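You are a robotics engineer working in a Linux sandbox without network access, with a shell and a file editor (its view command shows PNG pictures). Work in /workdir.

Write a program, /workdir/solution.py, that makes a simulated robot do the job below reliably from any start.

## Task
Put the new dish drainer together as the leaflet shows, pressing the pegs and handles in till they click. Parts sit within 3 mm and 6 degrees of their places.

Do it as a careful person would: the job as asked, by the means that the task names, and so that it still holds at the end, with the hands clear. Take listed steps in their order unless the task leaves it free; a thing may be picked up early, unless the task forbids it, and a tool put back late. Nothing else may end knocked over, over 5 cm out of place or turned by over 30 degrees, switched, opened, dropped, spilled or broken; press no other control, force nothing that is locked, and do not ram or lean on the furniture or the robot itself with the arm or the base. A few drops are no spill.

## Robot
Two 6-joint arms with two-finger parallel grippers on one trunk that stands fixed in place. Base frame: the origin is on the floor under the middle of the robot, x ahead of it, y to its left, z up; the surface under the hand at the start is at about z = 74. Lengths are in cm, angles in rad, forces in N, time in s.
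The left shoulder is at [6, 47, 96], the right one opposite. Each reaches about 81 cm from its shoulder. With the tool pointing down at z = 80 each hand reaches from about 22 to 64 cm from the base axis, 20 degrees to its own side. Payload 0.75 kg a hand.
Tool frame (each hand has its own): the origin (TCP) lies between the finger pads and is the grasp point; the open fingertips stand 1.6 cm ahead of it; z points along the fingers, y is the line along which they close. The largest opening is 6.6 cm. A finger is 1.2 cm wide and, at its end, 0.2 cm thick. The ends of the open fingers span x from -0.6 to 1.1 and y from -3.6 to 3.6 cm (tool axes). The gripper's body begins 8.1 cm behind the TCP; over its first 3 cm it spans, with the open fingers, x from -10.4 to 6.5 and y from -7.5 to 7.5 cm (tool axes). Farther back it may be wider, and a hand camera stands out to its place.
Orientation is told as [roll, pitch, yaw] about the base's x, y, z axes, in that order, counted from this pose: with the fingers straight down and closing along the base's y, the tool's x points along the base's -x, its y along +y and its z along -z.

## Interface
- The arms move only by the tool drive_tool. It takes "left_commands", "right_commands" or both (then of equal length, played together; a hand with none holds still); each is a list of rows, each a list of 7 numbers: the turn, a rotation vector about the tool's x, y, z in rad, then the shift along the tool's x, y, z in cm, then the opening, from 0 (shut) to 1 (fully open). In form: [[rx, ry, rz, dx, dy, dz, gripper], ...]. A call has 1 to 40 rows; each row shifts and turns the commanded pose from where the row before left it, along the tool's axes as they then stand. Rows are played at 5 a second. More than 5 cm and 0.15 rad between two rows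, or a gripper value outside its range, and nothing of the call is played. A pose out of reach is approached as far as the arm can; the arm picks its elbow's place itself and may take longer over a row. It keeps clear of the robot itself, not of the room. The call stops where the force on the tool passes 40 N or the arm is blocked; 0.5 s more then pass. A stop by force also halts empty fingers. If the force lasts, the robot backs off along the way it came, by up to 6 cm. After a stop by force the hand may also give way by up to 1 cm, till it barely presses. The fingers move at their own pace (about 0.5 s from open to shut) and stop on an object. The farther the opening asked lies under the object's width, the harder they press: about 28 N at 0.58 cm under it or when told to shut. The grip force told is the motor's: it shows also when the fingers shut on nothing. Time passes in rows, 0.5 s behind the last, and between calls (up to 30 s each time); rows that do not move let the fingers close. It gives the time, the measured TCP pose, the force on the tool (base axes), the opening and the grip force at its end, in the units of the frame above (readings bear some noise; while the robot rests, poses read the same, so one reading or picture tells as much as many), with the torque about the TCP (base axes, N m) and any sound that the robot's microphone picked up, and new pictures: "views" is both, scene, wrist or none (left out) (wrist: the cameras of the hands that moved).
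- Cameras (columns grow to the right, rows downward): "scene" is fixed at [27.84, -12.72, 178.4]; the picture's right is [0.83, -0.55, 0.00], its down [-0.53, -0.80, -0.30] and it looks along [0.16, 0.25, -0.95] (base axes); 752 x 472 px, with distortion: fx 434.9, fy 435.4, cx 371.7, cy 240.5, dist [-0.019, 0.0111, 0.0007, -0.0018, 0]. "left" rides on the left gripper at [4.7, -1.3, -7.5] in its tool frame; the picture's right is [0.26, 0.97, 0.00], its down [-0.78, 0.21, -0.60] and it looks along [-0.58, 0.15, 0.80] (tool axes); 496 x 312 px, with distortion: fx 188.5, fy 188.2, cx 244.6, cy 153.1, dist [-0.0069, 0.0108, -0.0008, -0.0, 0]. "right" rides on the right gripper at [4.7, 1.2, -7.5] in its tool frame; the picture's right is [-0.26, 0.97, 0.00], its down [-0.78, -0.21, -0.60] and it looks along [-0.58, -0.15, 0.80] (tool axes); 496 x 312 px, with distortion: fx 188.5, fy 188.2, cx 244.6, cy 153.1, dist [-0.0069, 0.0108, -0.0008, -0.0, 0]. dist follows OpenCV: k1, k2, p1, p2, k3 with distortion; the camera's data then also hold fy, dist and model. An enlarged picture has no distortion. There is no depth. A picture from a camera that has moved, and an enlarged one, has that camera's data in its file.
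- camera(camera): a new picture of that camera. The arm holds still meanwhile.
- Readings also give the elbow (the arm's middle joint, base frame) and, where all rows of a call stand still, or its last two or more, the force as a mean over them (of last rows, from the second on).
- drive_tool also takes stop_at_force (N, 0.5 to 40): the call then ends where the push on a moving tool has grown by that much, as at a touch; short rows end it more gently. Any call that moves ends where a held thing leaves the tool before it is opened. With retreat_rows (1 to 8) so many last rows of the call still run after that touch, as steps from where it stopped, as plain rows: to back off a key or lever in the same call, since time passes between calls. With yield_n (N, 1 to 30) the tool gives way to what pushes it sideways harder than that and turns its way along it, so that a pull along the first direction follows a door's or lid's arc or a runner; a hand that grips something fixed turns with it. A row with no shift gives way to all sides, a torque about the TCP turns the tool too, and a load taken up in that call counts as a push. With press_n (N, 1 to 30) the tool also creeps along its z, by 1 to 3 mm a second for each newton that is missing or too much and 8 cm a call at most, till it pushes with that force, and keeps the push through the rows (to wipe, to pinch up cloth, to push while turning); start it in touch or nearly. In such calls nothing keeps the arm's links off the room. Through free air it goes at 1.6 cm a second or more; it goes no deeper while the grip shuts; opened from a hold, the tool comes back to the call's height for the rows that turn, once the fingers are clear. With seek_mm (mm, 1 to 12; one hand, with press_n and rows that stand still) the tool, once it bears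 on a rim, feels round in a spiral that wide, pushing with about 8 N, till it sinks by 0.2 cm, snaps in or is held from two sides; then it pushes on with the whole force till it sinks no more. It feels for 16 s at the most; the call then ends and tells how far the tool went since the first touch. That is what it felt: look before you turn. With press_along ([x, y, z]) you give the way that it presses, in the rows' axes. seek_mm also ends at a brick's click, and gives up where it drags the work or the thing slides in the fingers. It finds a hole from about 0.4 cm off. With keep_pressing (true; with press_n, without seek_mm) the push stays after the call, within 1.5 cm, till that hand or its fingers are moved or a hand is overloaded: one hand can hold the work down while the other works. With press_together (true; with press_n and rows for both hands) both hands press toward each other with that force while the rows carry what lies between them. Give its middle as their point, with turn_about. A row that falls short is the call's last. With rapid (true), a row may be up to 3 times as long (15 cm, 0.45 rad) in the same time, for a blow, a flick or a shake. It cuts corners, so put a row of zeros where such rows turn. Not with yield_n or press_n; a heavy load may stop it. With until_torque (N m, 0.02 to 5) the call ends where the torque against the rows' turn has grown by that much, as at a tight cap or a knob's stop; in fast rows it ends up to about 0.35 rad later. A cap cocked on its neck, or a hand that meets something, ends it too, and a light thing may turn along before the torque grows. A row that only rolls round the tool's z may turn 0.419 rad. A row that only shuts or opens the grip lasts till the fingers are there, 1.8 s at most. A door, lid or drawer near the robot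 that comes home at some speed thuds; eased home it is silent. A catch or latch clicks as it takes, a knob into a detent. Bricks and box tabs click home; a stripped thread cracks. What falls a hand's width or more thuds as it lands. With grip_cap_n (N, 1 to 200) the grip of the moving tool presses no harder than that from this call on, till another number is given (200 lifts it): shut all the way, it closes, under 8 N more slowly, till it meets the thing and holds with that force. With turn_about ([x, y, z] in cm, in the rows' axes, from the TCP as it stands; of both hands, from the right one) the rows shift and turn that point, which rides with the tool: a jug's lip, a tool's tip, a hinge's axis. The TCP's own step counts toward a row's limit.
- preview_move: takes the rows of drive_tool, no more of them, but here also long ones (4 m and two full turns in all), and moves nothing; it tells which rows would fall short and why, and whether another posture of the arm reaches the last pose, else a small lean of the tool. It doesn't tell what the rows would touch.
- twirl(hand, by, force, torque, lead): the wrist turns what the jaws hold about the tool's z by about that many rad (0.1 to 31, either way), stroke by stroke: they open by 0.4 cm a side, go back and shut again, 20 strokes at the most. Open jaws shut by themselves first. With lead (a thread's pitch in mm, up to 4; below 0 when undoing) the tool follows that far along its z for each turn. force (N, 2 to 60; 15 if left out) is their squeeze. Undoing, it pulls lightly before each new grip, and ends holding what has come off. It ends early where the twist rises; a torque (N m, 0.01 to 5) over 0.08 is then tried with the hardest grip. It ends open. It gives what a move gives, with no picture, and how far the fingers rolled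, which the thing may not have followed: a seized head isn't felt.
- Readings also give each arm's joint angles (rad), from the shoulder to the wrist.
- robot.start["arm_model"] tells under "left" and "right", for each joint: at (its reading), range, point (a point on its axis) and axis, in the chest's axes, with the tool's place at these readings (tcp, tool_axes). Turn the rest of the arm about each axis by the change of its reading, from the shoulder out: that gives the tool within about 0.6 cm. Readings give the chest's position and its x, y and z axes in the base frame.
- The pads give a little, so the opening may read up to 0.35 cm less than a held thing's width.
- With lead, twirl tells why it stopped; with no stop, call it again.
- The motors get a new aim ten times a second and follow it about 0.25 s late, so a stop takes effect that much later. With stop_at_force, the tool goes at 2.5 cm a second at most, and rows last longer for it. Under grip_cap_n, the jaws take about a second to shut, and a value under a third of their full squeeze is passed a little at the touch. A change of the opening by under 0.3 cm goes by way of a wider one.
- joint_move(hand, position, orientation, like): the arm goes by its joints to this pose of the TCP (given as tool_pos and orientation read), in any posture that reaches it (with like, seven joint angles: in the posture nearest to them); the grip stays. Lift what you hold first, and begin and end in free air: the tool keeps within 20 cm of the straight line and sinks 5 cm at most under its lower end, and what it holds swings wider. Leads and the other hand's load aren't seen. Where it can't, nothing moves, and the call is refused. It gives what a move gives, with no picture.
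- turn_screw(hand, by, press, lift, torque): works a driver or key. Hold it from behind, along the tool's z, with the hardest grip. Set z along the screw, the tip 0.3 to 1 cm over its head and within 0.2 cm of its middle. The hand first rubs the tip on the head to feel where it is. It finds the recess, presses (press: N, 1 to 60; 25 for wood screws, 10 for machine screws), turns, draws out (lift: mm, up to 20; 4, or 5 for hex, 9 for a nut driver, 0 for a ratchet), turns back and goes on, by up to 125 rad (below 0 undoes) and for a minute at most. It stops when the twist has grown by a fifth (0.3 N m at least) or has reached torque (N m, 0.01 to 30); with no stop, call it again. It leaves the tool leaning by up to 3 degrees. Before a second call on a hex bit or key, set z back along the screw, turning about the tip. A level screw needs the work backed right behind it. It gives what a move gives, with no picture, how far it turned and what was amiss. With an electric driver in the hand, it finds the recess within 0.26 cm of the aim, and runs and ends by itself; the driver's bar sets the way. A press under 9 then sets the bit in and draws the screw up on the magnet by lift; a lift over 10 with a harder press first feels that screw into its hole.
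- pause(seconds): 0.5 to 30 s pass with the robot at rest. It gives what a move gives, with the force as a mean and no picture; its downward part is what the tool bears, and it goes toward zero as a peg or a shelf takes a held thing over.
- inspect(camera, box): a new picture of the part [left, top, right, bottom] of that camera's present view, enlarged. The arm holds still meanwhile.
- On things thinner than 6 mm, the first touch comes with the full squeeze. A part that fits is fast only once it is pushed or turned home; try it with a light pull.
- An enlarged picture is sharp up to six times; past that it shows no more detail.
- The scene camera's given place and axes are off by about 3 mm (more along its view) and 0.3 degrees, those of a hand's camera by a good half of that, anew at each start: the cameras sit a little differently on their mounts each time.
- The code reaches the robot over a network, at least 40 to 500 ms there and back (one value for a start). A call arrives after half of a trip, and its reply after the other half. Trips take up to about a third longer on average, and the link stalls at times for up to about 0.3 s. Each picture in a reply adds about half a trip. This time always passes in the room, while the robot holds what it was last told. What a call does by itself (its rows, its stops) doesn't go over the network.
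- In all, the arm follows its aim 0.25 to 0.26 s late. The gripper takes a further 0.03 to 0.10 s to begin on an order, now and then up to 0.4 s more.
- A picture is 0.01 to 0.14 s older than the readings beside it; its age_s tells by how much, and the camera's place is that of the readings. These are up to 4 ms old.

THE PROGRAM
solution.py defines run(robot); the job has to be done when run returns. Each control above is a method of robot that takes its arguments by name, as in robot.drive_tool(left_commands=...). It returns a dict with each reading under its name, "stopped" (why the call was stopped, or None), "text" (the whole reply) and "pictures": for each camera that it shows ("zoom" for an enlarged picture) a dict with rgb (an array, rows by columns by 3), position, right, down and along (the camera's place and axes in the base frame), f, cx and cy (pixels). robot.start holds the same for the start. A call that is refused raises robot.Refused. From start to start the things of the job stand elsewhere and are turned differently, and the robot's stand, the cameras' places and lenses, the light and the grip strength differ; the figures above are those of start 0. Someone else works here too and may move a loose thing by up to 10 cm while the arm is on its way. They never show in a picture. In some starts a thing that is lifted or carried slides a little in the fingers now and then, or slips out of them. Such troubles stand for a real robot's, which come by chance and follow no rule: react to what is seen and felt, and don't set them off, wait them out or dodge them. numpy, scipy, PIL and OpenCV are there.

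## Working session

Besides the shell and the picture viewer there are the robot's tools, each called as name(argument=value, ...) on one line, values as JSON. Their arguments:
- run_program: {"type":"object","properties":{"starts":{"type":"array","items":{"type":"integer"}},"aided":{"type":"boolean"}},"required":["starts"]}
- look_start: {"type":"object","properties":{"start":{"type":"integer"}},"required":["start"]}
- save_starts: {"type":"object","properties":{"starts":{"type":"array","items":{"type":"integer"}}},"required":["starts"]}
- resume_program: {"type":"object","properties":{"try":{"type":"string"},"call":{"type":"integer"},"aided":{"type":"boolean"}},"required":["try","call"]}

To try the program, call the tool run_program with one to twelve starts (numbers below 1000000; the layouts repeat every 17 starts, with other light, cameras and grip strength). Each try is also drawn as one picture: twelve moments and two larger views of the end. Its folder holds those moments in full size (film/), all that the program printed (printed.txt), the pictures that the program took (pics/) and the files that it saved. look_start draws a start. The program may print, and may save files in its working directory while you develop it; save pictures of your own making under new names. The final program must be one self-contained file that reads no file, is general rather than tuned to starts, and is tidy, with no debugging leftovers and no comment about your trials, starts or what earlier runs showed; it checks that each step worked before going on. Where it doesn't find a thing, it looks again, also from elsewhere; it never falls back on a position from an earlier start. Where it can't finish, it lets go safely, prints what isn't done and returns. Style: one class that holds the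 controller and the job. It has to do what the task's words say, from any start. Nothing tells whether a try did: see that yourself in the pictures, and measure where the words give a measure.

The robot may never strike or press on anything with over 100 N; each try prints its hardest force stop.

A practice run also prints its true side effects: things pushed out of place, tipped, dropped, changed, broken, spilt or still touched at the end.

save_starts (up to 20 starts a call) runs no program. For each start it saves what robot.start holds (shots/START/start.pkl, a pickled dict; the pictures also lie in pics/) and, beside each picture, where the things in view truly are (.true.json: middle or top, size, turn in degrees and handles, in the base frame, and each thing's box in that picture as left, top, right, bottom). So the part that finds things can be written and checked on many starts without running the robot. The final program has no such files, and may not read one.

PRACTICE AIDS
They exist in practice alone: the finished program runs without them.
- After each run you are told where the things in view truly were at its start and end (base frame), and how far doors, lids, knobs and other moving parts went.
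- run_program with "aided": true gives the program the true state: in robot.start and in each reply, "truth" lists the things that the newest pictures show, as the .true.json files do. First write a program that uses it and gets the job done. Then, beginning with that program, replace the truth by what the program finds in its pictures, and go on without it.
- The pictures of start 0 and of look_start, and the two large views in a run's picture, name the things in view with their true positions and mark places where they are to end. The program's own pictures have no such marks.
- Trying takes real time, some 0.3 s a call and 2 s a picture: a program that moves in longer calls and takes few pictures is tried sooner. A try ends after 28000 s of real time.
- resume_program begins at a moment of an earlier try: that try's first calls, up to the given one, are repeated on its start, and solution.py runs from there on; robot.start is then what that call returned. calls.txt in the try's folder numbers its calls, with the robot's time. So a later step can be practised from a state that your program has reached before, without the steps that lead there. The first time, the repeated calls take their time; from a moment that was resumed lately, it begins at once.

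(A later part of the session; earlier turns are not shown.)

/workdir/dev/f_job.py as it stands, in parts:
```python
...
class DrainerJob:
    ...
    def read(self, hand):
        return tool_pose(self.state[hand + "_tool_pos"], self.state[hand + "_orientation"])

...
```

View /workdir/a.png

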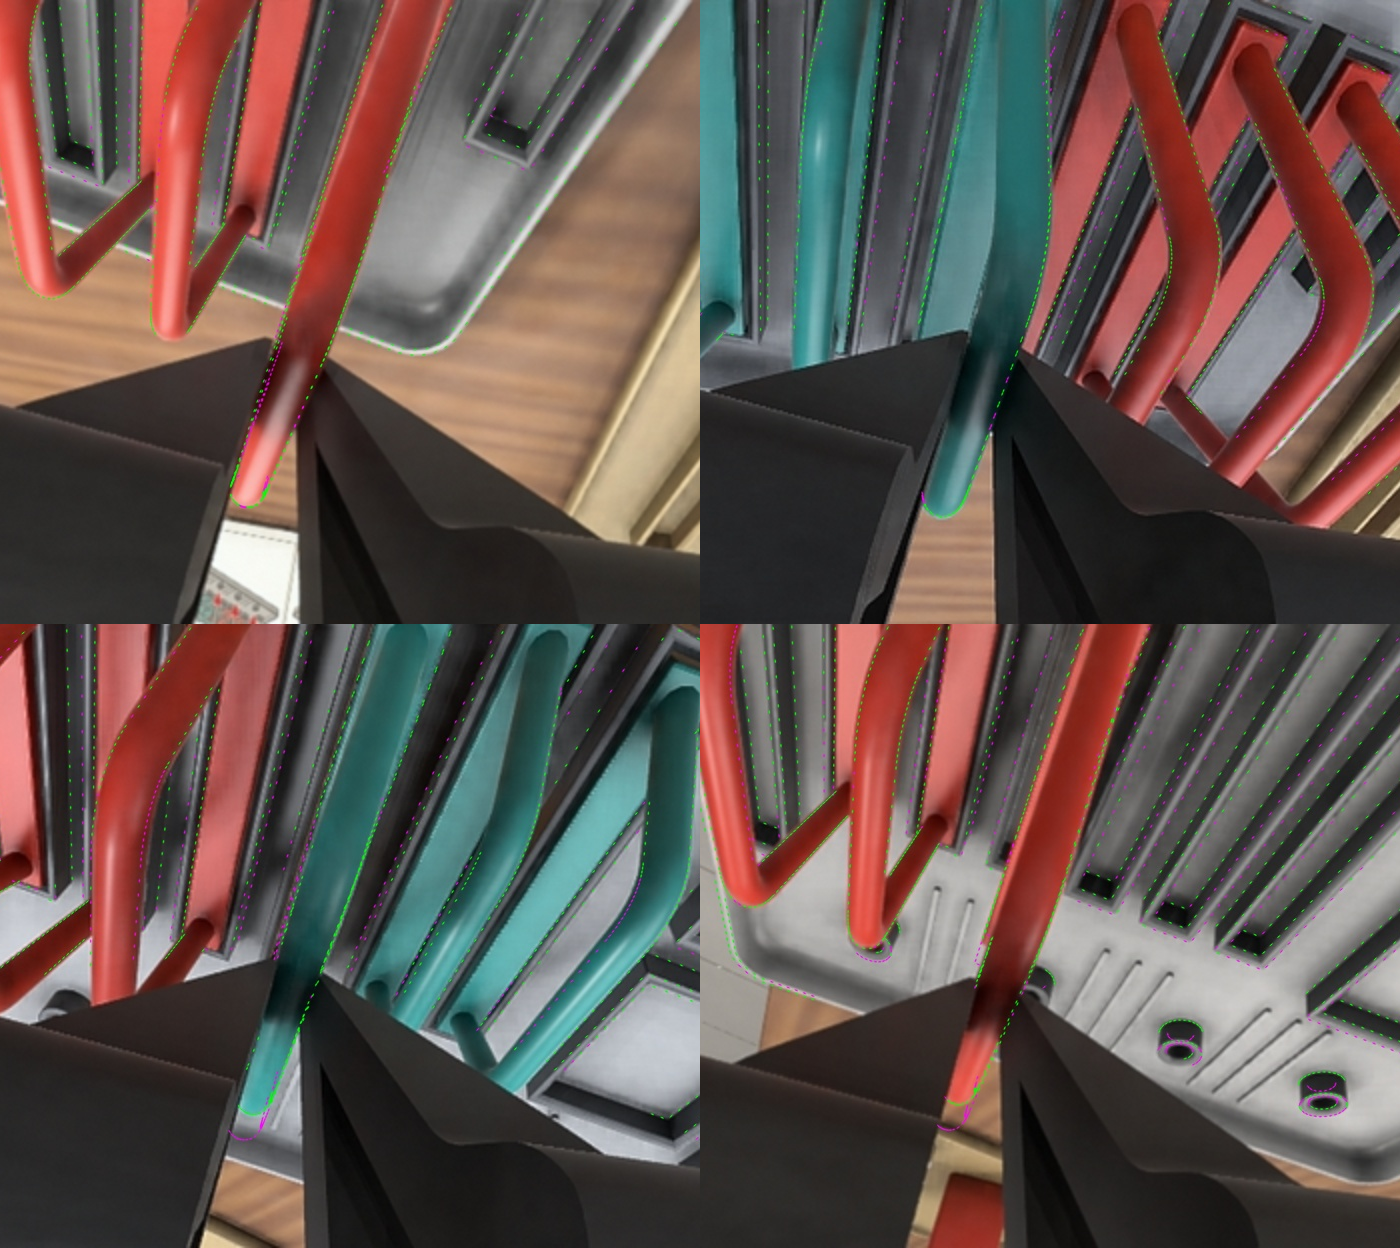

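```bash
cd /workdir; python - <<'E'
import re,glob,numpy as np
for f in sorted(glob.glob('/workdir/runs/02[5-9]*/log.txt')):
    L=open(f).read().split('\n'); idx=[i for i,l in enumerate(L) if ' FIT ' in l]+[len(L)]
    for a,b in zip(idx,idx[1:]):
        seg=L[a:b]; k=[i for i,l in enumerate(seg) if ' over ' in l]
        if not k: continue
        held=[l for l in seg[:k[0]] if ' held ' in l]
        if not held: continue
        n=[float(x) for x in re.findall(r'-?\d+\.\d+',held[-1])]
        m=re.search(r'over 0 \[(.*?)\].*TRUE d \[(.*?)\] z (\S+) yaw (\S+) tilt (\d+)',seg[k[0]])
        if not m: continue
        o=[float(x) for x in m[1].replace('|','').split()]; d=[float(x) for x in m[2].split()]
        ez=float(m[3])-o[2]; ex=d[0]-o[0]
        if n[7]-n[0]>0.09 or abs(ez)>0.3 or abs(ex)>0.3:
            w=L[a].split(); print(f.split('/')[3][1:],w[2][1:],w[-3],w[-1],'|',' ; '.join(re.sub(r'.*held (\S+) .*?\] ',r'\1 ',h).strip() for h in (held[0],held[-1])),'| err x %.2f z %.2f tilt %s'%(ex,ez,m[5]))
E
```

```text
27_start42 handle right 0.20 | 0.47 0.81 [0.49 -0.14 0.85 | 1.3 2.5 -0.6] ; 0.40 0.81 [0.64 -0.04 0.74 | 0.5 4.3 -0.4] | err x 0.41 z 0.12 tilt 2
27_start48 handle right 0.20 | 0.68 0.69 [-0.03 -0.26 0.23 | 0.4 -0.7 0.2] ; 0.53 0.71 [-0.37 -0.08 0.47 | -1.8 -4.4 0.0] | err x 0.22 z 0.30 tilt 2
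27_start48 peg right 0.20 | 0.62 0.66 [-0.01 -0.13 -0.35 | -0.4 -1.6 -0.0] ; 0.47 0.65 [-0.20 -0.19 0.38 | 0.2 -4.1 -0.1] | err x -0.29 z 0.62 tilt 1
27_start50 peg right 0.20 | 0.48 0.61 [-0.20 -0.09 0.45 | -0.4 -3.9 0.0] ; 0.40 0.58 [-0.20 -0.16 0.59 | -0.0 -3.2 0.0] | err x -0.08 z 0.79 tilt 3
27_start50 peg right 0.20 | 0.66 0.66 [0.09 -0.07 -0.26 | -0.7 -0.9 0.0] ; 0.47 0.63 [0.10 -0.13 0.03 | -0.5 1.2 0.1] | err x 0.02 z 0.21 tilt 1
28_start50 peg right 0.00 | 0.62 0.76 [0.24 0.12 -0.31 | -0.9 -1.2 0.0] ; 0.64 0.77 [0.25 0.13 -0.30 | -0.9 -1.0 -0.0] | err x -0.10 z 0.17 tilt 1
29_start38 low left 0.23 | 0.78 0.87 [-0.37 0.13 0.35 | -0.6 -2.6 0.0] ; 0.79 0.88 [-0.40 0.13 0.39 | -0.6 -2.5 0.1] | err x -0.25 z 0.36 tilt 3
29_start38 handle right 0.36 | 0.77 0.78 [-0.06 0.05 0.05 | -0.3 -1.3 0.2] ; 0.84 0.85 [-0.06 0.07 0.05 | -0.5 -1.3 0.3] | err x -0.36 z 0.34 tilt 2
29_start38 peg right 0.64 | 0.61 0.65 [-0.09 0.07 0.26 | -0.3 -2.7 0.0] ; 0.68 0.69 [-0.06 0.09 -0.03 | -0.4 -1.4 0.2] | err x 0.43 z -0.07 tilt 1
29_start41 low left 0.12 | 0.85 0.88 [-0.16 0.35 0.16 | -2.7 -0.8 0.1] ; 0.87 0.86 [-0.14 0.36 0.11 | -3.0 -1.5 -0.2] | err x 0.00 z 0.32 tilt 1
29_start41 low left 0.00 | 0.59 0.79 [-0.33 -0.03 0.66 | 0.9 -1.3 0.1] ; 0.70 0.86 [-0.18 -0.03 0.50 | 0.6 -1.0 0.0] | err x -0.12 z 0.20 tilt 2
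29_start41 handle right 0.20 | 0.77 0.77 [-0.05 -0.16 0.05 | 1.5 -0.8 -0.4] ; 0.79 0.80 [-0.06 -0.18 0.06 | 1.6 -0.9 -0.4] | err x -0.39 z 2.83 tilt 7
29_start42 cup right 0.20 | 0.38 0.74 [0.12 0.03 0.55 | -0.3 0.1 0.3] ; 0.40 0.67 [0.14 0.07 0.53 | -0.6 0.2 0.4] | err x 0.08 z 0.05 tilt 1
29_start42 peg right 0.36 | 0.61 0.71 [-0.20 -0.04 0.13 | 0.7 -4.6 -0.0] ; 0.45 0.58 [-0.02 0.01 -0.26 | 0.2 -0.9 -0.0] | err x 0.09 z 0.17 tilt 1
29_start43 tall left 0.00 | 0.71 0.92 [0.00 -0.13 0.61 | 0.7 -0.8 0.3] ; 0.69 0.91 [0.02 -0.15 0.58 | 0.7 -1.1 0.2] | err x 0.12 z 0.14 tilt 1
29_start43 low left 0.12 | 0.77 0.79 [-0.14 0.02 0.00 | -0.4 -1.1 0.9] ; 0.86 0.84 [-0.12 0.00 -0.03 | -0.3 -1.3 1.0] | err x 0.11 z 0.32 tilt 1
29_start43 cup right 0.50 | 0.69 0.69 [0.33 -0.15 0.03 | 1.4 0.3 0.4] ; 0.68 0.67 [0.34 -0.17 0.06 | 1.5 0.3 0.3] | err x -0.33 z 0.06 tilt 1
29_start43 handle right 0.36 | 0.70 0.77 [0.09 -0.19 0.34 | 1.8 0.9 -0.7] ; 0.69 0.82 [0.08 -0.21 0.39 | 1.9 0.4 -0.5] | err x 0.54 z 0.06 tilt 2
29_start44 tall left 0.00 | 0.93 0.93 [-0.07 -0.03 -0.02 | 0.3 -1.0 0.4] ; 0.75 0.96 [-0.02 -0.05 0.42 | 0.4 -0.6 0.4] | err x 0.00 z -0.09 tilt 1
29_start44 low left 0.23 | 0.74 0.75 [-0.25 0.03 0.14 | 0.3 -2.6 0.0] ; 0.75 0.75 [-0.23 0.04 0.14 | 0.2 -2.2 -0.1] | err x -0.17 z -0.50 tilt 4
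29_start46 cup right 0.20 | 0.49 0.70 [-0.01 -0.02 -0.28 | 0.2 0.6 0.5] ; 0.46 0.66 [-0.02 -0.04 -0.28 | 0.3 0.7 0.4] | err x 0.16 z 0.11 tilt 1
29_start46 handle right 0.36 | 0.74 0.75 [-0.03 -0.15 -0.02 | 1.3 -0.3 -0.5] ; 0.50 0.85 [0.16 -0.39 0.37 | 3.4 0.0 -1.0] | err x 0.01 z 0.18 tilt 1
29_start46 peg right 0.00 | 0.78 0.78 [0.02 -0.05 -0.08 | -0.0 -0.2 -0.0] ; 0.71 0.77 [0.06 -0.05 -0.26 | 0.4 -0.7 0.0] | err x -0.34 z 0.25 tilt 1
29_start48 low left 0.20 | 0.70 0.82 [0.24 0.01 0.29 | -0.1 2.3 0.2] ; 0.70 0.83 [0.19 0.01 0.37 | 0.1 2.1 0.4] | err x 0.03 z 0.21 tilt 0
29_start48 low left 0.23 | 0.74 0.74 [-0.11 0.09 0.10 | -0.4 0.0 0.2] ; 0.67 0.75 [-0.44 0.22 0.36 | -1.4 -3.0 0.7] | err x -0.22 z 0.30 tilt 3
29_start48 cup right 0.20 | 0.35 0.75 [0.22 0.00 0.56 | -0.1 0.8 0.4] ; 0.40 0.73 [0.23 0.02 0.55 | -0.2 0.8 0.5] | err x -0.08 z 0.18 tilt 0
29_start48 cup right 0.00 | 0.61 0.69 [0.05 0.05 0.36 | -0.4 -0.5 0.6] ; 0.41 0.61 [0.04 -0.06 0.39 | 0.2 -0.4 0.3] | err x 0.06 z 0.14 tilt 0
29_start48 peg right 0.00 | 0.67 0.70 [0.04 0.02 -0.37 | 0.3 -1.7 -0.0] ; 0.64 0.76 [0.05 0.02 -0.36 | 0.3 -1.6 0.0] | err x 0.19 z 0.12 tilt 1
29_start51 low left 0.23 | 0.62 0.81 [0.70 0.08 0.16 | -1.3 3.5 0.3] ; 0.64 0.83 [0.65 0.09 0.21 | -1.4 3.2 0.4] | err x 0.50 z -0.18 tilt 0
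29_start52 tall left 0.38 | 0.72 0.79 [0.38 0.17 -0.43 | -1.3 1.5 0.4] ; 0.69 0.81 [0.35 0.16 -0.49 | -1.3 1.4 0.6] | err x 0.58 z -0.23 tilt 1
29_start56 tall left 0.38 | 0.63 0.90 [0.76 0.09 0.17 | -0.8 3.1 -0.1] ; 0.63 0.86 [0.85 0.08 0.10 | -0.9 3.7 -0.2] | err x 0.40 z -0.11 tilt 2
29_start56 handle right 0.20 | 0.79 0.79 [-0.04 0.15 0.08 | -1.4 -0.7 0.0] ; 0.79 0.81 [-0.04 0.14 0.07 | -1.4 -0.7 0.2] | err x 0.03 z 1.05 tilt 6
```

```bash
cd /workdir; ls; wc -l dev/*.py solution.py; cat dev/mk.sh; cat dev/ed.py
```

```text
a.png
b.png
dev
dev_bak1
dev_bak2
dev_bak3
dev_bak4
dev_bak5
m0.png
m1.png
m2.png
pics
runs
shots
solution.py
start0
    78 dev/a_geom.py
    18 dev/b1.py
   159 dev/b_model.py
   158 dev/b_model_param.py
     3 dev/build.py
   274 dev/c_vision.py
    62 dev/cal0.py
    56 dev/cal1.py
    11 dev/cal2.py
   123 dev/d_arm.py
    41 dev/e1.py
   301 dev/e2.py
   105 dev/e_survey.py
   197 dev/e_zplan.py
     4 dev/ed.py
   719 dev/f_job.py
    80 dev/g_dev.py
    19 dev/h1.py
    15 dev/h2.py
    10 dev/h3.py
    46 dev/h4.py
    31 dev/ld.py
    38 dev/mot.py
    44 dev/p1.py
    17 dev/p2.py
    17 dev/p3.py
     9 dev/p4.py
    46 dev/p5.py
    18 dev/p6.py
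    17 dev/p7.py
     6 dev/q1.py
    26 dev/q10.py
    10 dev/q11.py
     9 dev/q12.py
    48 dev/q13.py
    12 dev/q14.py
     7 dev/q2.py
     9 dev/q3.py
    10 dev/q4.py
    51 dev/q5.py
    40 dev/q6.py
    56 dev/q7.py
    41 dev/q8.py
    37 dev/q9.py
    19 dev/rect.py
    11 dev/s1.py
    18 dev/s2.py
    16 dev/s3.py
     9 dev/seg.py
    13 dev/sheet.py
    17 dev/st.py
    25 dev/st2.py
    16 dev/t1.py
    18 dev/t2.py
    18 dev/t3.py
    16 dev/t4.py
    20 dev/top.py
    22 dev/util.py
     6 dev/vc.py
     4 dev/vs.py
    16 dev/x1.py
     9 dev/x2.py
    28 dev/x3.py
    14 dev/x4.py
    31 dev/x5.py
    17 dev/x6.py
    65 dev/x7.py
  1729 solution.py
  5235 total
cd /workdir; python dev/build.py a_geom.py b_model.py c_vision.py d_arm.py $(ls dev | grep '^e_.*py$') f_job.py g_dev.py $1 && python -c "import ast;ast.parse(open('solution.py').read())"; date
def sub(f,a,b,n=1):
    s=open(f).read(); assert s.count(a)>=1,(f,a); assert n!=1 or s.count(a)==1,(f,a,s.count(a)); open(f,'w').write(s.replace(a,b))
def between(f,a,b,new):
    s=open(f).read(); i=s.index(a); j=s.index(b,i) if b else len(s); open(f,'w').write(s[:i]+new+s[j:])
```

```bash
cd /workdir; cat dev/f_job.py
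```

```text
# ---------------------------------------------------------------- the job

WRIST_BOX = [90, 0, 406, 199]
# The empty hand comes over a thing with its TCP at this height.
HOVER_Z = TABLE_Z + 14.2
# From these places, on its own side, a hand looks for what the scene camera does not show.
LOOKOUTS = [(24, 44), (24, 16), (40, 30)]
# Where a part's foot is slid over the rim of its socket: first across the part, then round a spiral.
SEARCH = [(0, 0), (0, 0.22), (0, -0.22)] + [((0.22 + 0.018 * k) * math.sin(k), -(0.22 + 0.018 * k) * math.cos(k)) for k in range(1, 16)]
# How many of these points are tried. A handle would swing in the fingers, so it is lifted and set down anew instead.
FEELS = dict(tall=7, low=7, cup=len(SEARCH), handle=1, peg=len(SEARCH))
# Where there is no other room to turn the base, it may push a tray this far from where that first stood.
NUDGE = 2.4
NAMES = dict(tall="tall hoop", low="low hoop", cup="cup", handle="handle", peg="peg")
CLICKING, ARCHES = ("handle", "peg"), ("tall", "low", "handle")


class DrainerJob:
    """Puts the drainer together. A step that does not work out raises RuntimeError."""

    def __init__(self, robot):
        self.robot, self.state, self.clicked = robot, robot.start, False
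        self.arms = {}
        for hand in SHOULDER:
            read = self.read(hand)
            mount = inverse(read) @ make_view(robot.start["pictures"][hand]).T
            self.arms[hand] = SimpleNamespace(aim=read, opening=FULL_OPENING, sag=np.zeros(6), skew=np.zeros(6), parked=False, told_mount=mount, mount=mount)
        self.dishes, self.tray_homes, self.edge, self.open_ground, self.bare_table = {}, {}, None, None, None
        # A part's host is a dish, a hand or None for the table; "at" is its pose there.
        starts = [(kind, tray, flat(x, y, FLOOR_Z)) for tray in HOLDERS for kind, x, y in HOLDERS[tray]] + [("cup", None, None)] * 2
        self.parts = [SimpleNamespace(kind=kind, host=host, at=at, seat=None, askew=False, tried={hand: np.zeros(len(GRASPS[kind][1])) for hand in SHOULDER})
                      for kind, host, at in starts]
        self.troubles = self.drags = 0

    @property
    def filled(self):
        return [part.seat for part in self.parts if part.host == "base"]

    # ------------------------------------------------------------ moving

    def read(self, hand):
        return tool_pose(self.state[hand + "_tool_pos"], self.state[hand + "_orientation"])

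    def skewed(self, hand, T, sign=1):
        """From poses as the motors read them to the true ones, or back."""
        turn = flat(0, 0, 0, bearing(hand, T.reshape(-1, 4, 4).mean(0)))[:3, :3]
        return moved(T, sign * (self.arms[hand].skew.reshape(2, 3) @ turn.T).ravel())

    def tool(self, hand):
        return self.skewed(hand, self.read(hand))

    def effort(self, hand, tools, lift, margin=0.0):
        """What it costs the arm to come down to these poses from so high above them."""
        reads = self.skewed(hand, tools, -1)
        costs, near = strain(hand, lifted(reads, lift), margin), reads[..., 0, 3] < 31
        costs[near] += 50 * (body_gap(reads[near]) < 0)
        return costs

    def listen(self, reply):
        """Keeps track of the catch of the part in work: it snaps as it takes and pops as it lets go."""
        for sound in re.findall("snap|click|pop", reply["text"]):
            self.clicked = sound != "pop"
        self.note("", reply=reply)
        return reply

    def drive(self, hand, aims):
        """Plays the aims with the hand's present opening."""
        arm = self.arms[hand]
        aims = [pose_of(hand, joints_of(hand, T)) for T in aims]
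        rows = rows_through([arm.aim, *aims], arm.opening)
        for first in range(0, len(rows), 40):
            self.state = self.listen(self.robot.drive_tool(**{hand + "_commands": rows[first:first + 40]}, views="none"))
            if self.state["stopped"]:
                arm.aim = self.read(hand)
                raise RuntimeError(f"the {hand} arm was stopped: {self.state['stopped']}")
            if "out of reach" in self.state["text"]:
                arm.aim = self.resting_aim(hand)
                raise RuntimeError(f"the {hand} arm fell short")
        arm.aim = aims[-1]

    def track(self, hand, targets, pace, load=0.0):
        """Aims that take the tool on straight lines through true poses, leading each joint by its play, and the last joint angles."""
        arm = self.arms[hand]
        corners = [self.read(hand)] + [self.skewed(hand, T, -1) for T in targets]
        q, side, aims = joints_of(hand, corners[0]), np.zeros(6), []
        for A, B in zip(corners, corners[1:]):
            for T in line(hand, A, B, pace):
                goal = joints_of(hand, T)
                turning = np.abs(goal - q) > 0.0008
                side, q = np.where(turning, np.sign(goal - q), side), np.where(turning, goal, q)
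                aims.append(pose_of(hand, goal - arm.sag + load + play(goal) * side))
        return aims, goal

    def go(self, hand, *targets, pace=3.5, learn=0.0):
        """Through the poses. After a way through free air, this share of what is missing is put down to the joints' sag."""
        arm = self.arms[hand]
        aims, goal = self.track(hand, targets, pace)
        self.drive(hand, aims + aims[-1:] * 2 + [pose_of(hand, goal - arm.sag)])
        arm.sag += learn * np.clip(joints_of(hand, self.read(hand)) - goal, -0.02, 0.02)

    def settle(self, hand, target, point=(0, 0, 0), within=0.2):
        """Brings this point of the tool right over its place. Each joint comes from the side that a way down would take."""
        arm = self.arms[hand]
        for gain in (0.8, 0.5, 0.4, 0.3):
            aims, goal = self.track(hand, [target], 1.2)
            lead = play(goal) * np.where(joints_of(hand, lifted(pose_of(hand, goal), -1)) - goal > -0.0008, 1, -1)
            back, forth, middle = (pose_of(hand, goal - arm.sag + share * lead) for share in (-1.1, 1, 0))
            self.drive(hand, aims[:-1] + [back] * 3 + [forth] * 3 + [middle])
            arm.sag += gain * np.clip(joints_of(hand, self.read(hand)) - goal, -0.02, 0.02)
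            miss = carry(self.tool(hand), point) - carry(target, point)
            self.note("settle", miss)
            if math.hypot(*miss[:2]) < within and abs(miss[2]) < 0.3:
                break

    def bear(self, hand, force, over):
        """Slides the tool, level, to over that pose while it bears down with this force; tells how far it sank."""
        height = self.tool(hand)[2, 3]
        target = lifted(over, height - over[2, 3])
        q = joints_of(hand, self.skewed(hand, target, -1))
        torque = joint_rates(hand, q)[2] * -force / 100
        slide, _ = self.track(hand, [target], 0.15, torque / STIFFNESS)
        down = pose_of(hand, q - self.arms[hand].sag + play(q) * np.clip(torque / 0.2, -1, 1) + torque / STIFFNESS)
        self.drive(hand, slide + slide[-1:] + [down] * 3)
        return height - self.tool(hand)[2, 3]

    def resting_aim(self, hand):
        return pose_of(hand, joints_of(hand, self.read(hand)) - self.arms[hand].sag)

    def relax(self, hand):
        self.drive(hand, [self.resting_aim(hand)] * 3)

    def set_opening(self, hand, opening):
        self.arms[hand].opening = opening
        self.drive(hand, [self.arms[hand].aim] * 3)
        return self.state[hand + "_opening"]

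    def rise(self, hand):
        """Straight up till the hand and what it holds are over everything, gently at first."""
        T, part = self.tool(hand), self.held(hand)
        way = TABLE_Z + FLOOR_Z + CARRY - self.place_of(part)[2, 3] if part else HOVER_Z - T[2, 3]
        if way > 0.5:
            first, _ = self.track(hand, [lifted(T, min(way, 2.4))], 0.6)
            rest, goal = self.track(hand, [lifted(T, way)], 1.6)
            self.drive(hand, first + rest[1:] + rest[-1:] + [pose_of(hand, goal - self.arms[hand].sag)])

    def gate(self, hand, x, y, z):
        """A pose on the hand's own side, with the wrist unturned."""
        place = x, math.copysign(y, SHOULDER[hand][1]), z
        return tool_pose(place, (0, 0, bearing(hand, pose(place))))

    def park(self, hand):
        """Takes the hand out of the scene camera's view and the other hand's way."""
        if not self.arms[hand].parked:
            self.rise(hand)
            self.go(hand, lifted(self.tool(hand), 1.5), self.gate(hand, 27, 26, 103), self.gate(hand, 12, 19, 102), self.gate(hand, -2, 21, 100))
            self.arms[hand].parked = True

    def travel(self, hand, T):
        """Over everything to a pose that is itself high enough."""
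        arm = self.arms[hand]
        for other in SHOULDER.keys() - {hand}:
            self.park(other)
        self.rise(hand)
        gates = [self.gate(hand, 12, 19, 102), self.gate(hand, 27, 26, 103)] if arm.parked else [lifted(self.tool(hand), 1.5)]
        arm.parked = False
        self.go(hand, *gates, lifted(T, 2.0), T, learn=0.7)

    # ------------------------------------------------------------ seeing

    def held(self, hand):
        return next((part for part in self.parts if part.host == hand), None)

    def place_of(self, part):
        if part.host in SHOULDER:
            return self.tool(part.host) @ part.at
        return self.dishes[part.host] @ part.at if part.host else part.at

    def standing(self, *but):
        """The parts (kind, pose) that stand on the table or in a dish."""
        return [(p.kind, self.place_of(p)) for p in self.parts if p.host not in SHOULDER and p.at is not None and not any(p is q for q in but)]

    def group(self, host):
        return [(host, self.dishes[host], -1)] + [(p.kind, self.place_of(p), 1.15) for p in self.parts if p.host == host]

    def look(self, camera, box=None):
        rows, columns, _ = self.robot.start["pictures"][camera]["rgb"].shape
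        box = np.clip(box or [0, 0, columns, rows], 0, [columns, rows] * 2).astype(int).tolist()
        return make_view(self.listen(self.robot.inspect(camera=camera, box=box))["pictures"]["zoom"])

    def scene_zoom(self, point, half):
        whole = make_view(self.robot.start["pictures"]["scene"])
        middle, depth = project(whole, point)
        return self.look("scene", [*(middle - half * whole.f / depth), *(middle + half * whole.f / depth)])

    def scene_view(self):
        view = self.look("scene")
        for hand in SHOULDER:
            hide_arm(view, hand, self.read(hand), self.state[hand + "_elbow"])
        return view

    def find_mount(self, hand):
        """Finds where the hand's camera truly sits from where it sees the open fingers."""
        arm, view = self.arms[hand], self.look(hand)
        view.T = arm.told_mount
        steps = grid(span(0.5, 0.1), span(0.5, 0.1), span(0.7, 0.1), [0], [0], [0])
        E, score = register(view, [("fingers", np.eye(4), -9)], (), pose(view.T[:3, 3]), [0.2, 0.2, 0.3, 0.003, 0.003, 0.003], steps, 2)
        self.note("mount", hand, score, E[:3, 3])
        if score > 0.55:
            arm.mount = inverse(E) @ view.T

    def wrist_view(self, hand, box=WRIST_BOX):
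        """A view of the hand's camera, in which a held part has been located."""
        arm, part, opening = self.arms[hand], self.held(hand), self.state[hand + "_opening"]
        view = self.look(hand, box)
        view.read = view.T @ inverse(arm.told_mount)
        view.tool = self.skewed(hand, view.read)
        view.T = view.tool @ arm.mount
        if part:
            self.check_grip(hand)
            view.fingers = arm.mount, opening
            self.locate_held(view, part)
            view.fingers = None
            view.hidden |= grown(silhouette(view, part.kind, view.tool @ part.at), 2)
        hide_fingers(view, view.tool, opening)
        return view

    def table_views(self, missing):
        """Views of the table: first with the arms aside, then with each free hand held high, set right by the dishes that are not missing."""
        for hand in SHOULDER:
            self.park(hand)
        yield self.scene_view()
        for hand, (x, y) in [(hand, spot) for spot in LOOKOUTS for hand in ("right", "left") if not self.held(hand)]:
            self.travel(hand, flat(x, math.copysign(y, SHOULDER[hand][1]), 101) @ TOOL_DOWN)
            yield self.scene_view()
            view = self.wrist_view(hand, None)
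            things = [thing for name in self.dishes if name not in missing for thing in self.group(name)]
            if things:
                self.orient(hand, view, things, True)
            yield view

    def survey(self):
        """Finds the base, the trays, the loose cups and the free ground."""
        dishes, cups, scene = ["base", *HOLDERS], [part for part in self.parts if not part.host], None
        for view in self.table_views(dishes):
            masks = colours(view)
            scene = scene or (view, masks)
            self.edge = self.edge or table_edge(view, masks)
            for name in list(dishes):
                contents = [(p.kind, p.at) for p in self.parts if p.host == name]
                T, score = find_dish(view, masks, name, contents, [self.dishes[name]] if name in self.dishes else [])
                self.note("survey", name, score, T[:2, 3], math.degrees(yaw_of(T)))
                if score > 0.33:
                    self.dishes[name] = T
                if score > 0.33 or not (contents or name == "base"):
                    dishes.remove(name)
            if cups and not dishes:
                cups = self.find_cups(view, masks, cups, view is scene[0])
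            self.note("view", view=view)
            if not cups and not dishes:
                break
        else:
            raise RuntimeError(f"not in sight: {', '.join(dishes + [cup.kind for cup in cups])}")
        for tray in HOLDERS:
            if tray not in self.tray_homes or math.dist(self.tray_homes[tray][:2, 3], self.dishes[tray][:2, 3]) > 2 * NUDGE:
                self.tray_homes[tray] = self.dishes[tray]
        self.open_ground, self.bare_table = ground(*scene, self.standing() + list(self.dishes.items()), self.edge)

    def find_cups(self, view, masks, cups, zoom):
        """Gives these cups the places of the cups that the view shows; tells which are left over."""
        others, found = [(kind, T, -1) for kind, T in self.standing(*cups)], []
        for x, y in cup_guesses(view, masks):
            inside = [name for name, T in self.dishes.items() if (np.abs(carry(inverse(T), (x, y, 0))[:2]) < SHAPES[name].edges[:, :2].max(0) - 1.5).all()]
            if "base" not in inside and x > self.edge:
                fits = [fit_flat(view, "cup", [], flat(x, y, TABLE_Z + FLOOR_Z * bool(inside), yaw), others, 1.5, 0.2) for yaw in (0, 0.52, 1.05)]
                found.append(max(fits, key=lambda fit: fit[1]))
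        cups = list(cups)
        for T, score in sorted(found, key=lambda fit: -fit[1]):
            if cups and score > 0.35 and all(math.dist(T[:2, 3], P[:2, 3]) > 5 for kind, P in self.standing(*cups) if kind == "cup"):
< truncated lines 281-452 >
...]) < 0.6 and abs(here[4]) < 0.07

    def ease(self, hand, part, place):
        """Sets a part that has clicked upright under a light push; tells whether its catch holds."""
        for _ in range(2):
            if self.clicked:
                self.bear(hand, 3, self.aim(part, place, 0))
                self.note("eased", self.offset(part, place), self.truth(part, place))
        return self.clicked

    def stand(self, hand, part, place):
        """Lowers the held part till it stands at this place."""
        self.travel(hand, self.aim(part, place, CARRY + FLOOR_Z))
        self.wrist_view(hand)
        self.go(hand, self.aim(part, place, CARRY + FLOOR_Z), self.aim(part, place, 2.5), pace=1.5, learn=0.7)
        self.settle(hand, self.aim(part, place, 1.5), part.at[:3, 3], 0.4)
        self.go(hand, self.aim(part, place, 0.3), pace=0.4)
        for _ in range(8):
            if self.bear(hand, 4, self.aim(part, place, 0)) < 0.08:
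                break
        self.relax(hand)
        self.note("stood", self.offset(part, place))

    def put(self, hand, part, host, place):
        """Puts the held part at this place, in a dish or on the table, and lets go of it."""
        if host:
            self.insert(hand, part, host, place)
            at = inverse(self.dishes[host]) @ place
        else:
            self.stand(hand, part, place)
            T = self.place_of(part)
            at = flat(*T[:2, 3], place[2, 3], yaw_of(T))
        self.set_opening(hand, self.gape(part, host))
        part.host, part.at = host, at
        self.rise(hand)

    def sits(self, hand, part, place):
        """Looks whether the part that was let go stands in its socket as it should; if not, notes how it stands."""
        view, things = self.sight(hand, self.group("base")), [(part.kind, place, 1.15)]
        steps = grid([0], [0], [0.6, 1.2], span(0.12, 0.12), span(0.12, 0.12), [0])
        steps = (steps.reshape(-1, 3) @ place[:3, :3].T).reshape(-1, 6)
        E, score = register(view, things, (), place, [0.1, 0.1, 0.1, 0.06, 0.06, 0.03])
        raised, raised_score = register(view, things, (), place, [0.2, 0.2, 0.6, 0.08, 0.08, 0.03], steps)
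        found = (raised if raised_score > score + 0.15 else E) @ place
        self.note("CHECK", part.kind, score, step_between(np.eye(4), inverse(place) @ found), raised_score, self.truth(part, place), view=view)
        part.askew = (max(score, raised_score) < 0.3 or found[2, 3] - place[2, 3] > 0.45 or tilt_of(found) > (0.05 if part.kind == "peg" else 0.08)
                      or (part.kind in CLICKING and not self.clicked))
        if part.askew:
            part.at = inverse(self.dishes["base"]) @ found
        return not part.askew

    def grasp_costs(self, hand, part, tools, opening):
        return self.effort(hand, tools, CARRY) + crowding(tools, opening, balls_of(self.standing(part)))

    def choose(self, part, places):
        """The cheapest way to take the part to the place given for each hand: its cost, the hand, the grasp and its style."""
        (poses, styles), options = GRASPS[part.kind], []
        for hand, place in places.items():
            picks = self.grasp_costs(hand, part, self.place_of(part) @ poses, GRIP[part.kind][2])
            totals = styles + part.tried[hand] + picks.min(1) + self.grasp_costs(hand, part, place @ poses, GRIP[part.kind][3]).min(1)
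            style = np.argmin(totals)
            options.append((totals[style], hand, poses[style, np.argmin(picks[style])], style))
        return min(options, key=lambda option: option[0])

    def best_turn(self, hand, part, place):
        """The cost of bringing the held part to the place, and the turn of the place that suits the hand best."""
        count = GRASPS[part.kind][0].shape[1]
        places = np.array([place @ flat(0, 0, 0, 2 * math.pi * k / count) for k in range(count)])
        costs = self.grasp_costs(hand, part, places @ inverse(part.at), GRIP[part.kind][3])
        return costs.min(), places[np.argmin(costs)]

    def fit(self, seat, part):
        """Fetches this part, or any of the right kind, and seats it."""
        places = dict.fromkeys(SHOULDER, self.dishes["base"] @ seat_pose(seat))
        parts = [part] if part else [p for p in self.parts if p.kind == seat[0] and p.host != "base"]
        cost, hand, G, style, part = min([(*self.choose(p, places), p) for p in parts], key=lambda option: option[0])
        self.note("FIT", seat, hand, cost, tilt_of(G @ TOOL_DOWN))
        if cost > 12:
            raise RuntimeError(f"the {part.kind} cannot be taken to its seat")
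        part.seat = seat
        part.tried[hand][style] += 0.7
        self.grasp(hand, part, G)
        self.deliver(hand, part)

    def deliver(self, hand, part):
        """Seats the held part, and again if it then stands askew. Where the seat is out of reach, or has failed twice, the part goes back."""
        part.rounds += 1
        cost, place = self.best_turn(hand, part, self.dishes["base"] @ seat_pose(part.seat)) if part.seat else (NEVER, None)
        if cost > 14 or part.rounds > 2:
            self.put(hand, part, part.home[0], self.home_of(hand, part))
            return
        self.put(hand, part, "base", place)
        self.troubles = self.drags = 0
        for repair in range(3):
            if self.sits(hand, part, place) or repair == 2:
                break
            self.grasp(hand, part, inverse(part.gripped))
            self.put(hand, part, "base", place)

    def home_of(self, hand, part):
        host, at = part.home
        return self.best_turn(hand, part, self.dishes[host] @ at if host else at)[1]

    def set_aside(self, cup, course):
        """Stands a cup on free ground, on the table or in the pegs' tray, out of the way of the drags to come."""
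        drags, tray = [move for move in course if move.path], self.dishes["peg_tray"]
        rims = [gaps_to(self.dishes[name], (14.5, 11.5), 1.8) for name in HOLDERS]
        holders = [gaps_to(tray @ flat(x, y, 0), HOLDER[kind][:2], 0) for kind, x, y in HOLDERS["peg_tray"]]
        room = np.maximum(np.min([self.bare_table - 1.5, *rims], axis=0), np.min([-rims[1] - 0.3, self.bare_table, *holders], axis=0))
        for T in [self.dishes["base"]] + [T for move in drags for T in move.path]:
            room = np.minimum(room, gaps_to(T, (17, 11.5), 1.65) - 1.5 * (rims[1] > 0))
        cells = grid(MAP_X, MAP_Y)
        spots = [((T @ move.hold[0])[:2, 3], 9) for move in drags for T in move.path]
        for point, radius in spots + [(T[:2, 3], 5 if kind == "cup" else 2) for kind, T in self.standing(cup)]:
            room = np.minimum(room, np.linalg.norm(cells - point, axis=1).reshape(room.shape) - radius)
        options = []
        for hand in SHOULDER:
            far = np.linalg.norm(cells - SHOULDER[hand][:2], axis=1).reshape(room.shape)
            worth = np.minimum(room, 6.5) - 0.02 * np.abs(far - 38) - 9 * ((far > 60) | (far < 26) | (np.abs(MAP_Y) > 56))
            x, y, _ = peaks(worth[None], 1, 0)[0]
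            place = flat(x, y, TABLE_Z + FLOOR_Z * (at_cells(rims[1], np.array([x, y])) < 0), yaw_of(tray))
            cost, _, G, _ = self.choose(cup, {hand: place})
            options.append((cost + 3 * max(0, 4.5 - worth.max()) ** 2, hand, G, place))
        cost, hand, G, place = min(options, key=lambda option: option[0])
        self.note("ASIDE", hand, cost, cup.at[:2, 3], place[:2, 3])
        if cost > 12:
            raise RuntimeError("there is no room to set a cup aside")
        cup.seat = None
        self.grasp(hand, cup, G)
        self.put(hand, cup, None, self.best_turn(hand, cup, place)[1])

    def drag(self, hand, hold, path):
        """Slides the base along the path."""
        G, width, _ = hold
        arm = self.arms[hand]
        self.come_over(hand, self.dishes["base"] @ G, self.group("base"), width + 1.35, 3.6)
        self.settle(hand, lifted(self.dishes["base"] @ G, 2.4), within=0.25)
        self.settle(hand, self.dishes["base"] @ G)
        try:
            found = self.set_opening(hand, 0)
            self.note("hold", found, width, self.state[hand + "_grip_force"])
            if abs(found - width) > 0.45:
                raise RuntimeError("the fingers missed the base")
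            tools = [lifted(T @ G, 0.1) for T in path[1:]]
            self.go(hand, *tools, pace=0.9)
            for _ in range(2):
                miss = step_between(self.tool(hand), tools[-1]) * [1, 1, 0, 0, 0, 1]
                self.note("dragged", miss, self.state[hand + "_opening"], self.truth(None, None))
                if not 0.6 < math.hypot(*miss[:2]) + 15 * abs(miss[5]) < 4:
                    break
                self.drive(hand, [moved(arm.aim, miss * k / 3) for k in (1, 2, 3, 3, 3)])
        finally:
            self.relax(hand)
            T = self.tool(hand) @ inverse(G)
            self.dishes["base"] = flat(*T[:2, 3], TABLE_Z, yaw_of(T))
            self.set_opening(hand, width + 1.0)
            self.rise(hand)

    # ------------------------------------------------------------ planning

    def plan(self):
        """The drags of the base and the seatings that finish the job, in the leaflet's order."""
        loose, trays = [p for p in self.parts if p.host != "base"], [self.dishes[tray] for tray in HOLDERS]
        cups = [p for p in loose if p.kind == "cup"]
        gaps = np.min([self.open_ground] + [gaps_to(T, (14.5, 11.5), 1.8) for T in trays], axis=0)
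        bounds = np.min([self.open_ground + 0.6] + [gaps_to(T, (14.5, 11.5), 1.8) + NUDGE for T in self.tray_homes.values()], axis=0)
        near_cups = np.min([np.full(gaps.shape, 99.0)] + [gaps_to(cup.at, (2.6, 2.6), 0.6) for cup in cups], axis=0)
        lattice = base_lattice(self.dishes["base"], trays, gaps, bounds, near_cups, self.edge)
        heights = height_map(balls_of([(p.kind, self.place_of(p)) for p in loose if p.host]), trays)
        margins, reaches = np.where(np.arange(len(lattice.poses)) == lattice.here, 0, 0.7), {}

        def reach(hand, seat):
            if (hand, seat) not in reaches:
                places = lattice.poses @ seat_pose(seat)
                near = (np.linalg.norm(places[:, :2, 3] - SHOULDER[hand][:2], axis=1) < 73) & (places[:, 0, 3] > self.edge + 0.5)
                bases, tools = lattice.poses[near], seat_pose(seat) @ GRASPS[seat[0]][0]
                costs = self.effort(hand, bases[:, None, None] @ tools, CARRY, margins[near, None, None]) if near.any() else np.zeros((0, *tools.shape[:2]))
                for k in np.ndindex(tools.shape[:2]):
                    able = costs[(..., *k)] < 6
                    costs[(able, *k)] += 3 * bumps(bases[able], tools[k], GRIP[seat[0]][3], heights)
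                reaches[hand, seat] = near, costs
            return reaches[hand, seat]

        def seating(seat, part, done):
            kind, costs = seat[0], np.full(len(lattice.poses), NEVER)
            poses, styles = GRASPS[kind]
            crowd = crowding(seat_pose(seat) @ poses, GRIP[kind][3], balls_of([(other[0], seat_pose(other)) for other in done]))
            sources = np.array([self.place_of(p) for p in ([part] if part else loose) if p.kind == kind])
            for hand in SHOULDER:
                picks = styles + self.effort(hand, sources[:, None, None] @ poses, CARRY).min(2).mean(0)
                if picks.min() < 8:
                    near, puts = reach(hand, seat)
                    costs[near] = np.minimum(costs[near], (puts + crowd + picks[:, None]).min((1, 2)))
            return np.where(costs < 10, costs, NEVER) + lattice.unease

        steps = []
        for kind in dict.fromkeys(seat[0] for seat in SEATS if seat not in self.filled):
            seats = [seat for seat in SEATS if seat[0] == kind and seat not in self.filled]
            parts = [cups, cups[::-1]] if kind == "cup" else [[None] * len(seats)]
            steps.append([list(zip(order, those)) for order in (seats, seats[::-1]) for those in parts])
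        course, total = cheapest_course(lattice, hold_graph(lattice, heights, self.effort), steps, self.filled, seating, 1.5 * self.drags)
        self.note("PLAN", total, len(lattice.poses), *[(m.hand, m.hold[0][:2, 3], m.hold[2], m.path[-1][:2, 3], math.degrees(yaw_of(m.path[-1]))) if m.path else m.seat[0] + str(SEATS.index(m.seat)) for m in course])
        if not course:
            raise RuntimeError("no place for the base brings its seats within reach")
        return course

    def in_the_way(self, cup, move):
        balls = balls_of([(cup.kind, cup.at)])
        return any(at_cells(gaps_to(T, (17, 11.5), 1.65), cup.at[:2, 3]) < 4.6 or clearance(T @ move.hold[0], FULL_OPENING, balls) < 1.2 for T in move.path)

    def follow(self, course):
        """Does the course up to and with its first drag."""
        for k, move in enumerate(course):
            if not move.path:
                self.fit(move.seat, move.part)
                if move.seat not in self.filled:
                    raise RuntimeError(f"the {move.seat[0]} had to go back")
                continue
            for cup in [p for p in self.parts if not p.host]:
                if self.in_the_way(cup, move):
                    self.set_aside(cup, course[k:])
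            self.drag(move.hand, move.hold, move.path)
            self.drags += 1
            return

    def advance(self):
        """Looks the table over and goes on with the job."""
        self.survey()
        loaded = [hand for hand in SHOULDER if self.held(hand)]
        for hand in loaded:
            self.check_grip(hand)
            self.deliver(hand, self.held(hand))
        if not loaded:
            self.follow(self.plan())

    def withdraw(self, hand):
        """Stands what the hand still holds where it came from, and takes the hand clear."""
        part = self.held(hand)
        if part:
            self.put(hand, part, None, self.home_of(hand, part))
        self.park(hand)

    def attempt(self, step, *arguments):
        """Tells whether the step worked out."""
        try:
            step(*arguments)
            return True
        except (RuntimeError, self.robot.Refused) as trouble:
            print(trouble)
            self.note("TROUBLE", str(trouble))
            self.troubles += 1
            return False

    def run(self):
        for hand in SHOULDER:
            self.attempt(self.find_mount, hand)
        while len(self.filled) < len(SEATS) and self.troubles < 6:
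            self.attempt(self.advance)
        for hand in sorted(SHOULDER, key=lambda hand: not self.held(hand)):
            if not self.attempt(self.withdraw, hand):
                self.attempt(self.withdraw, hand)
        undone = [f"a {NAMES[part.kind]} is not in its socket" for part in self.parts if part.host != "base" or part.askew]
        print("Not done: " + "; ".join(undone) if undone else "The drainer is put together.")
        self.note("END", len(self.filled), self.verdict())


def run(robot):
    DrainerJob(robot).run()
```

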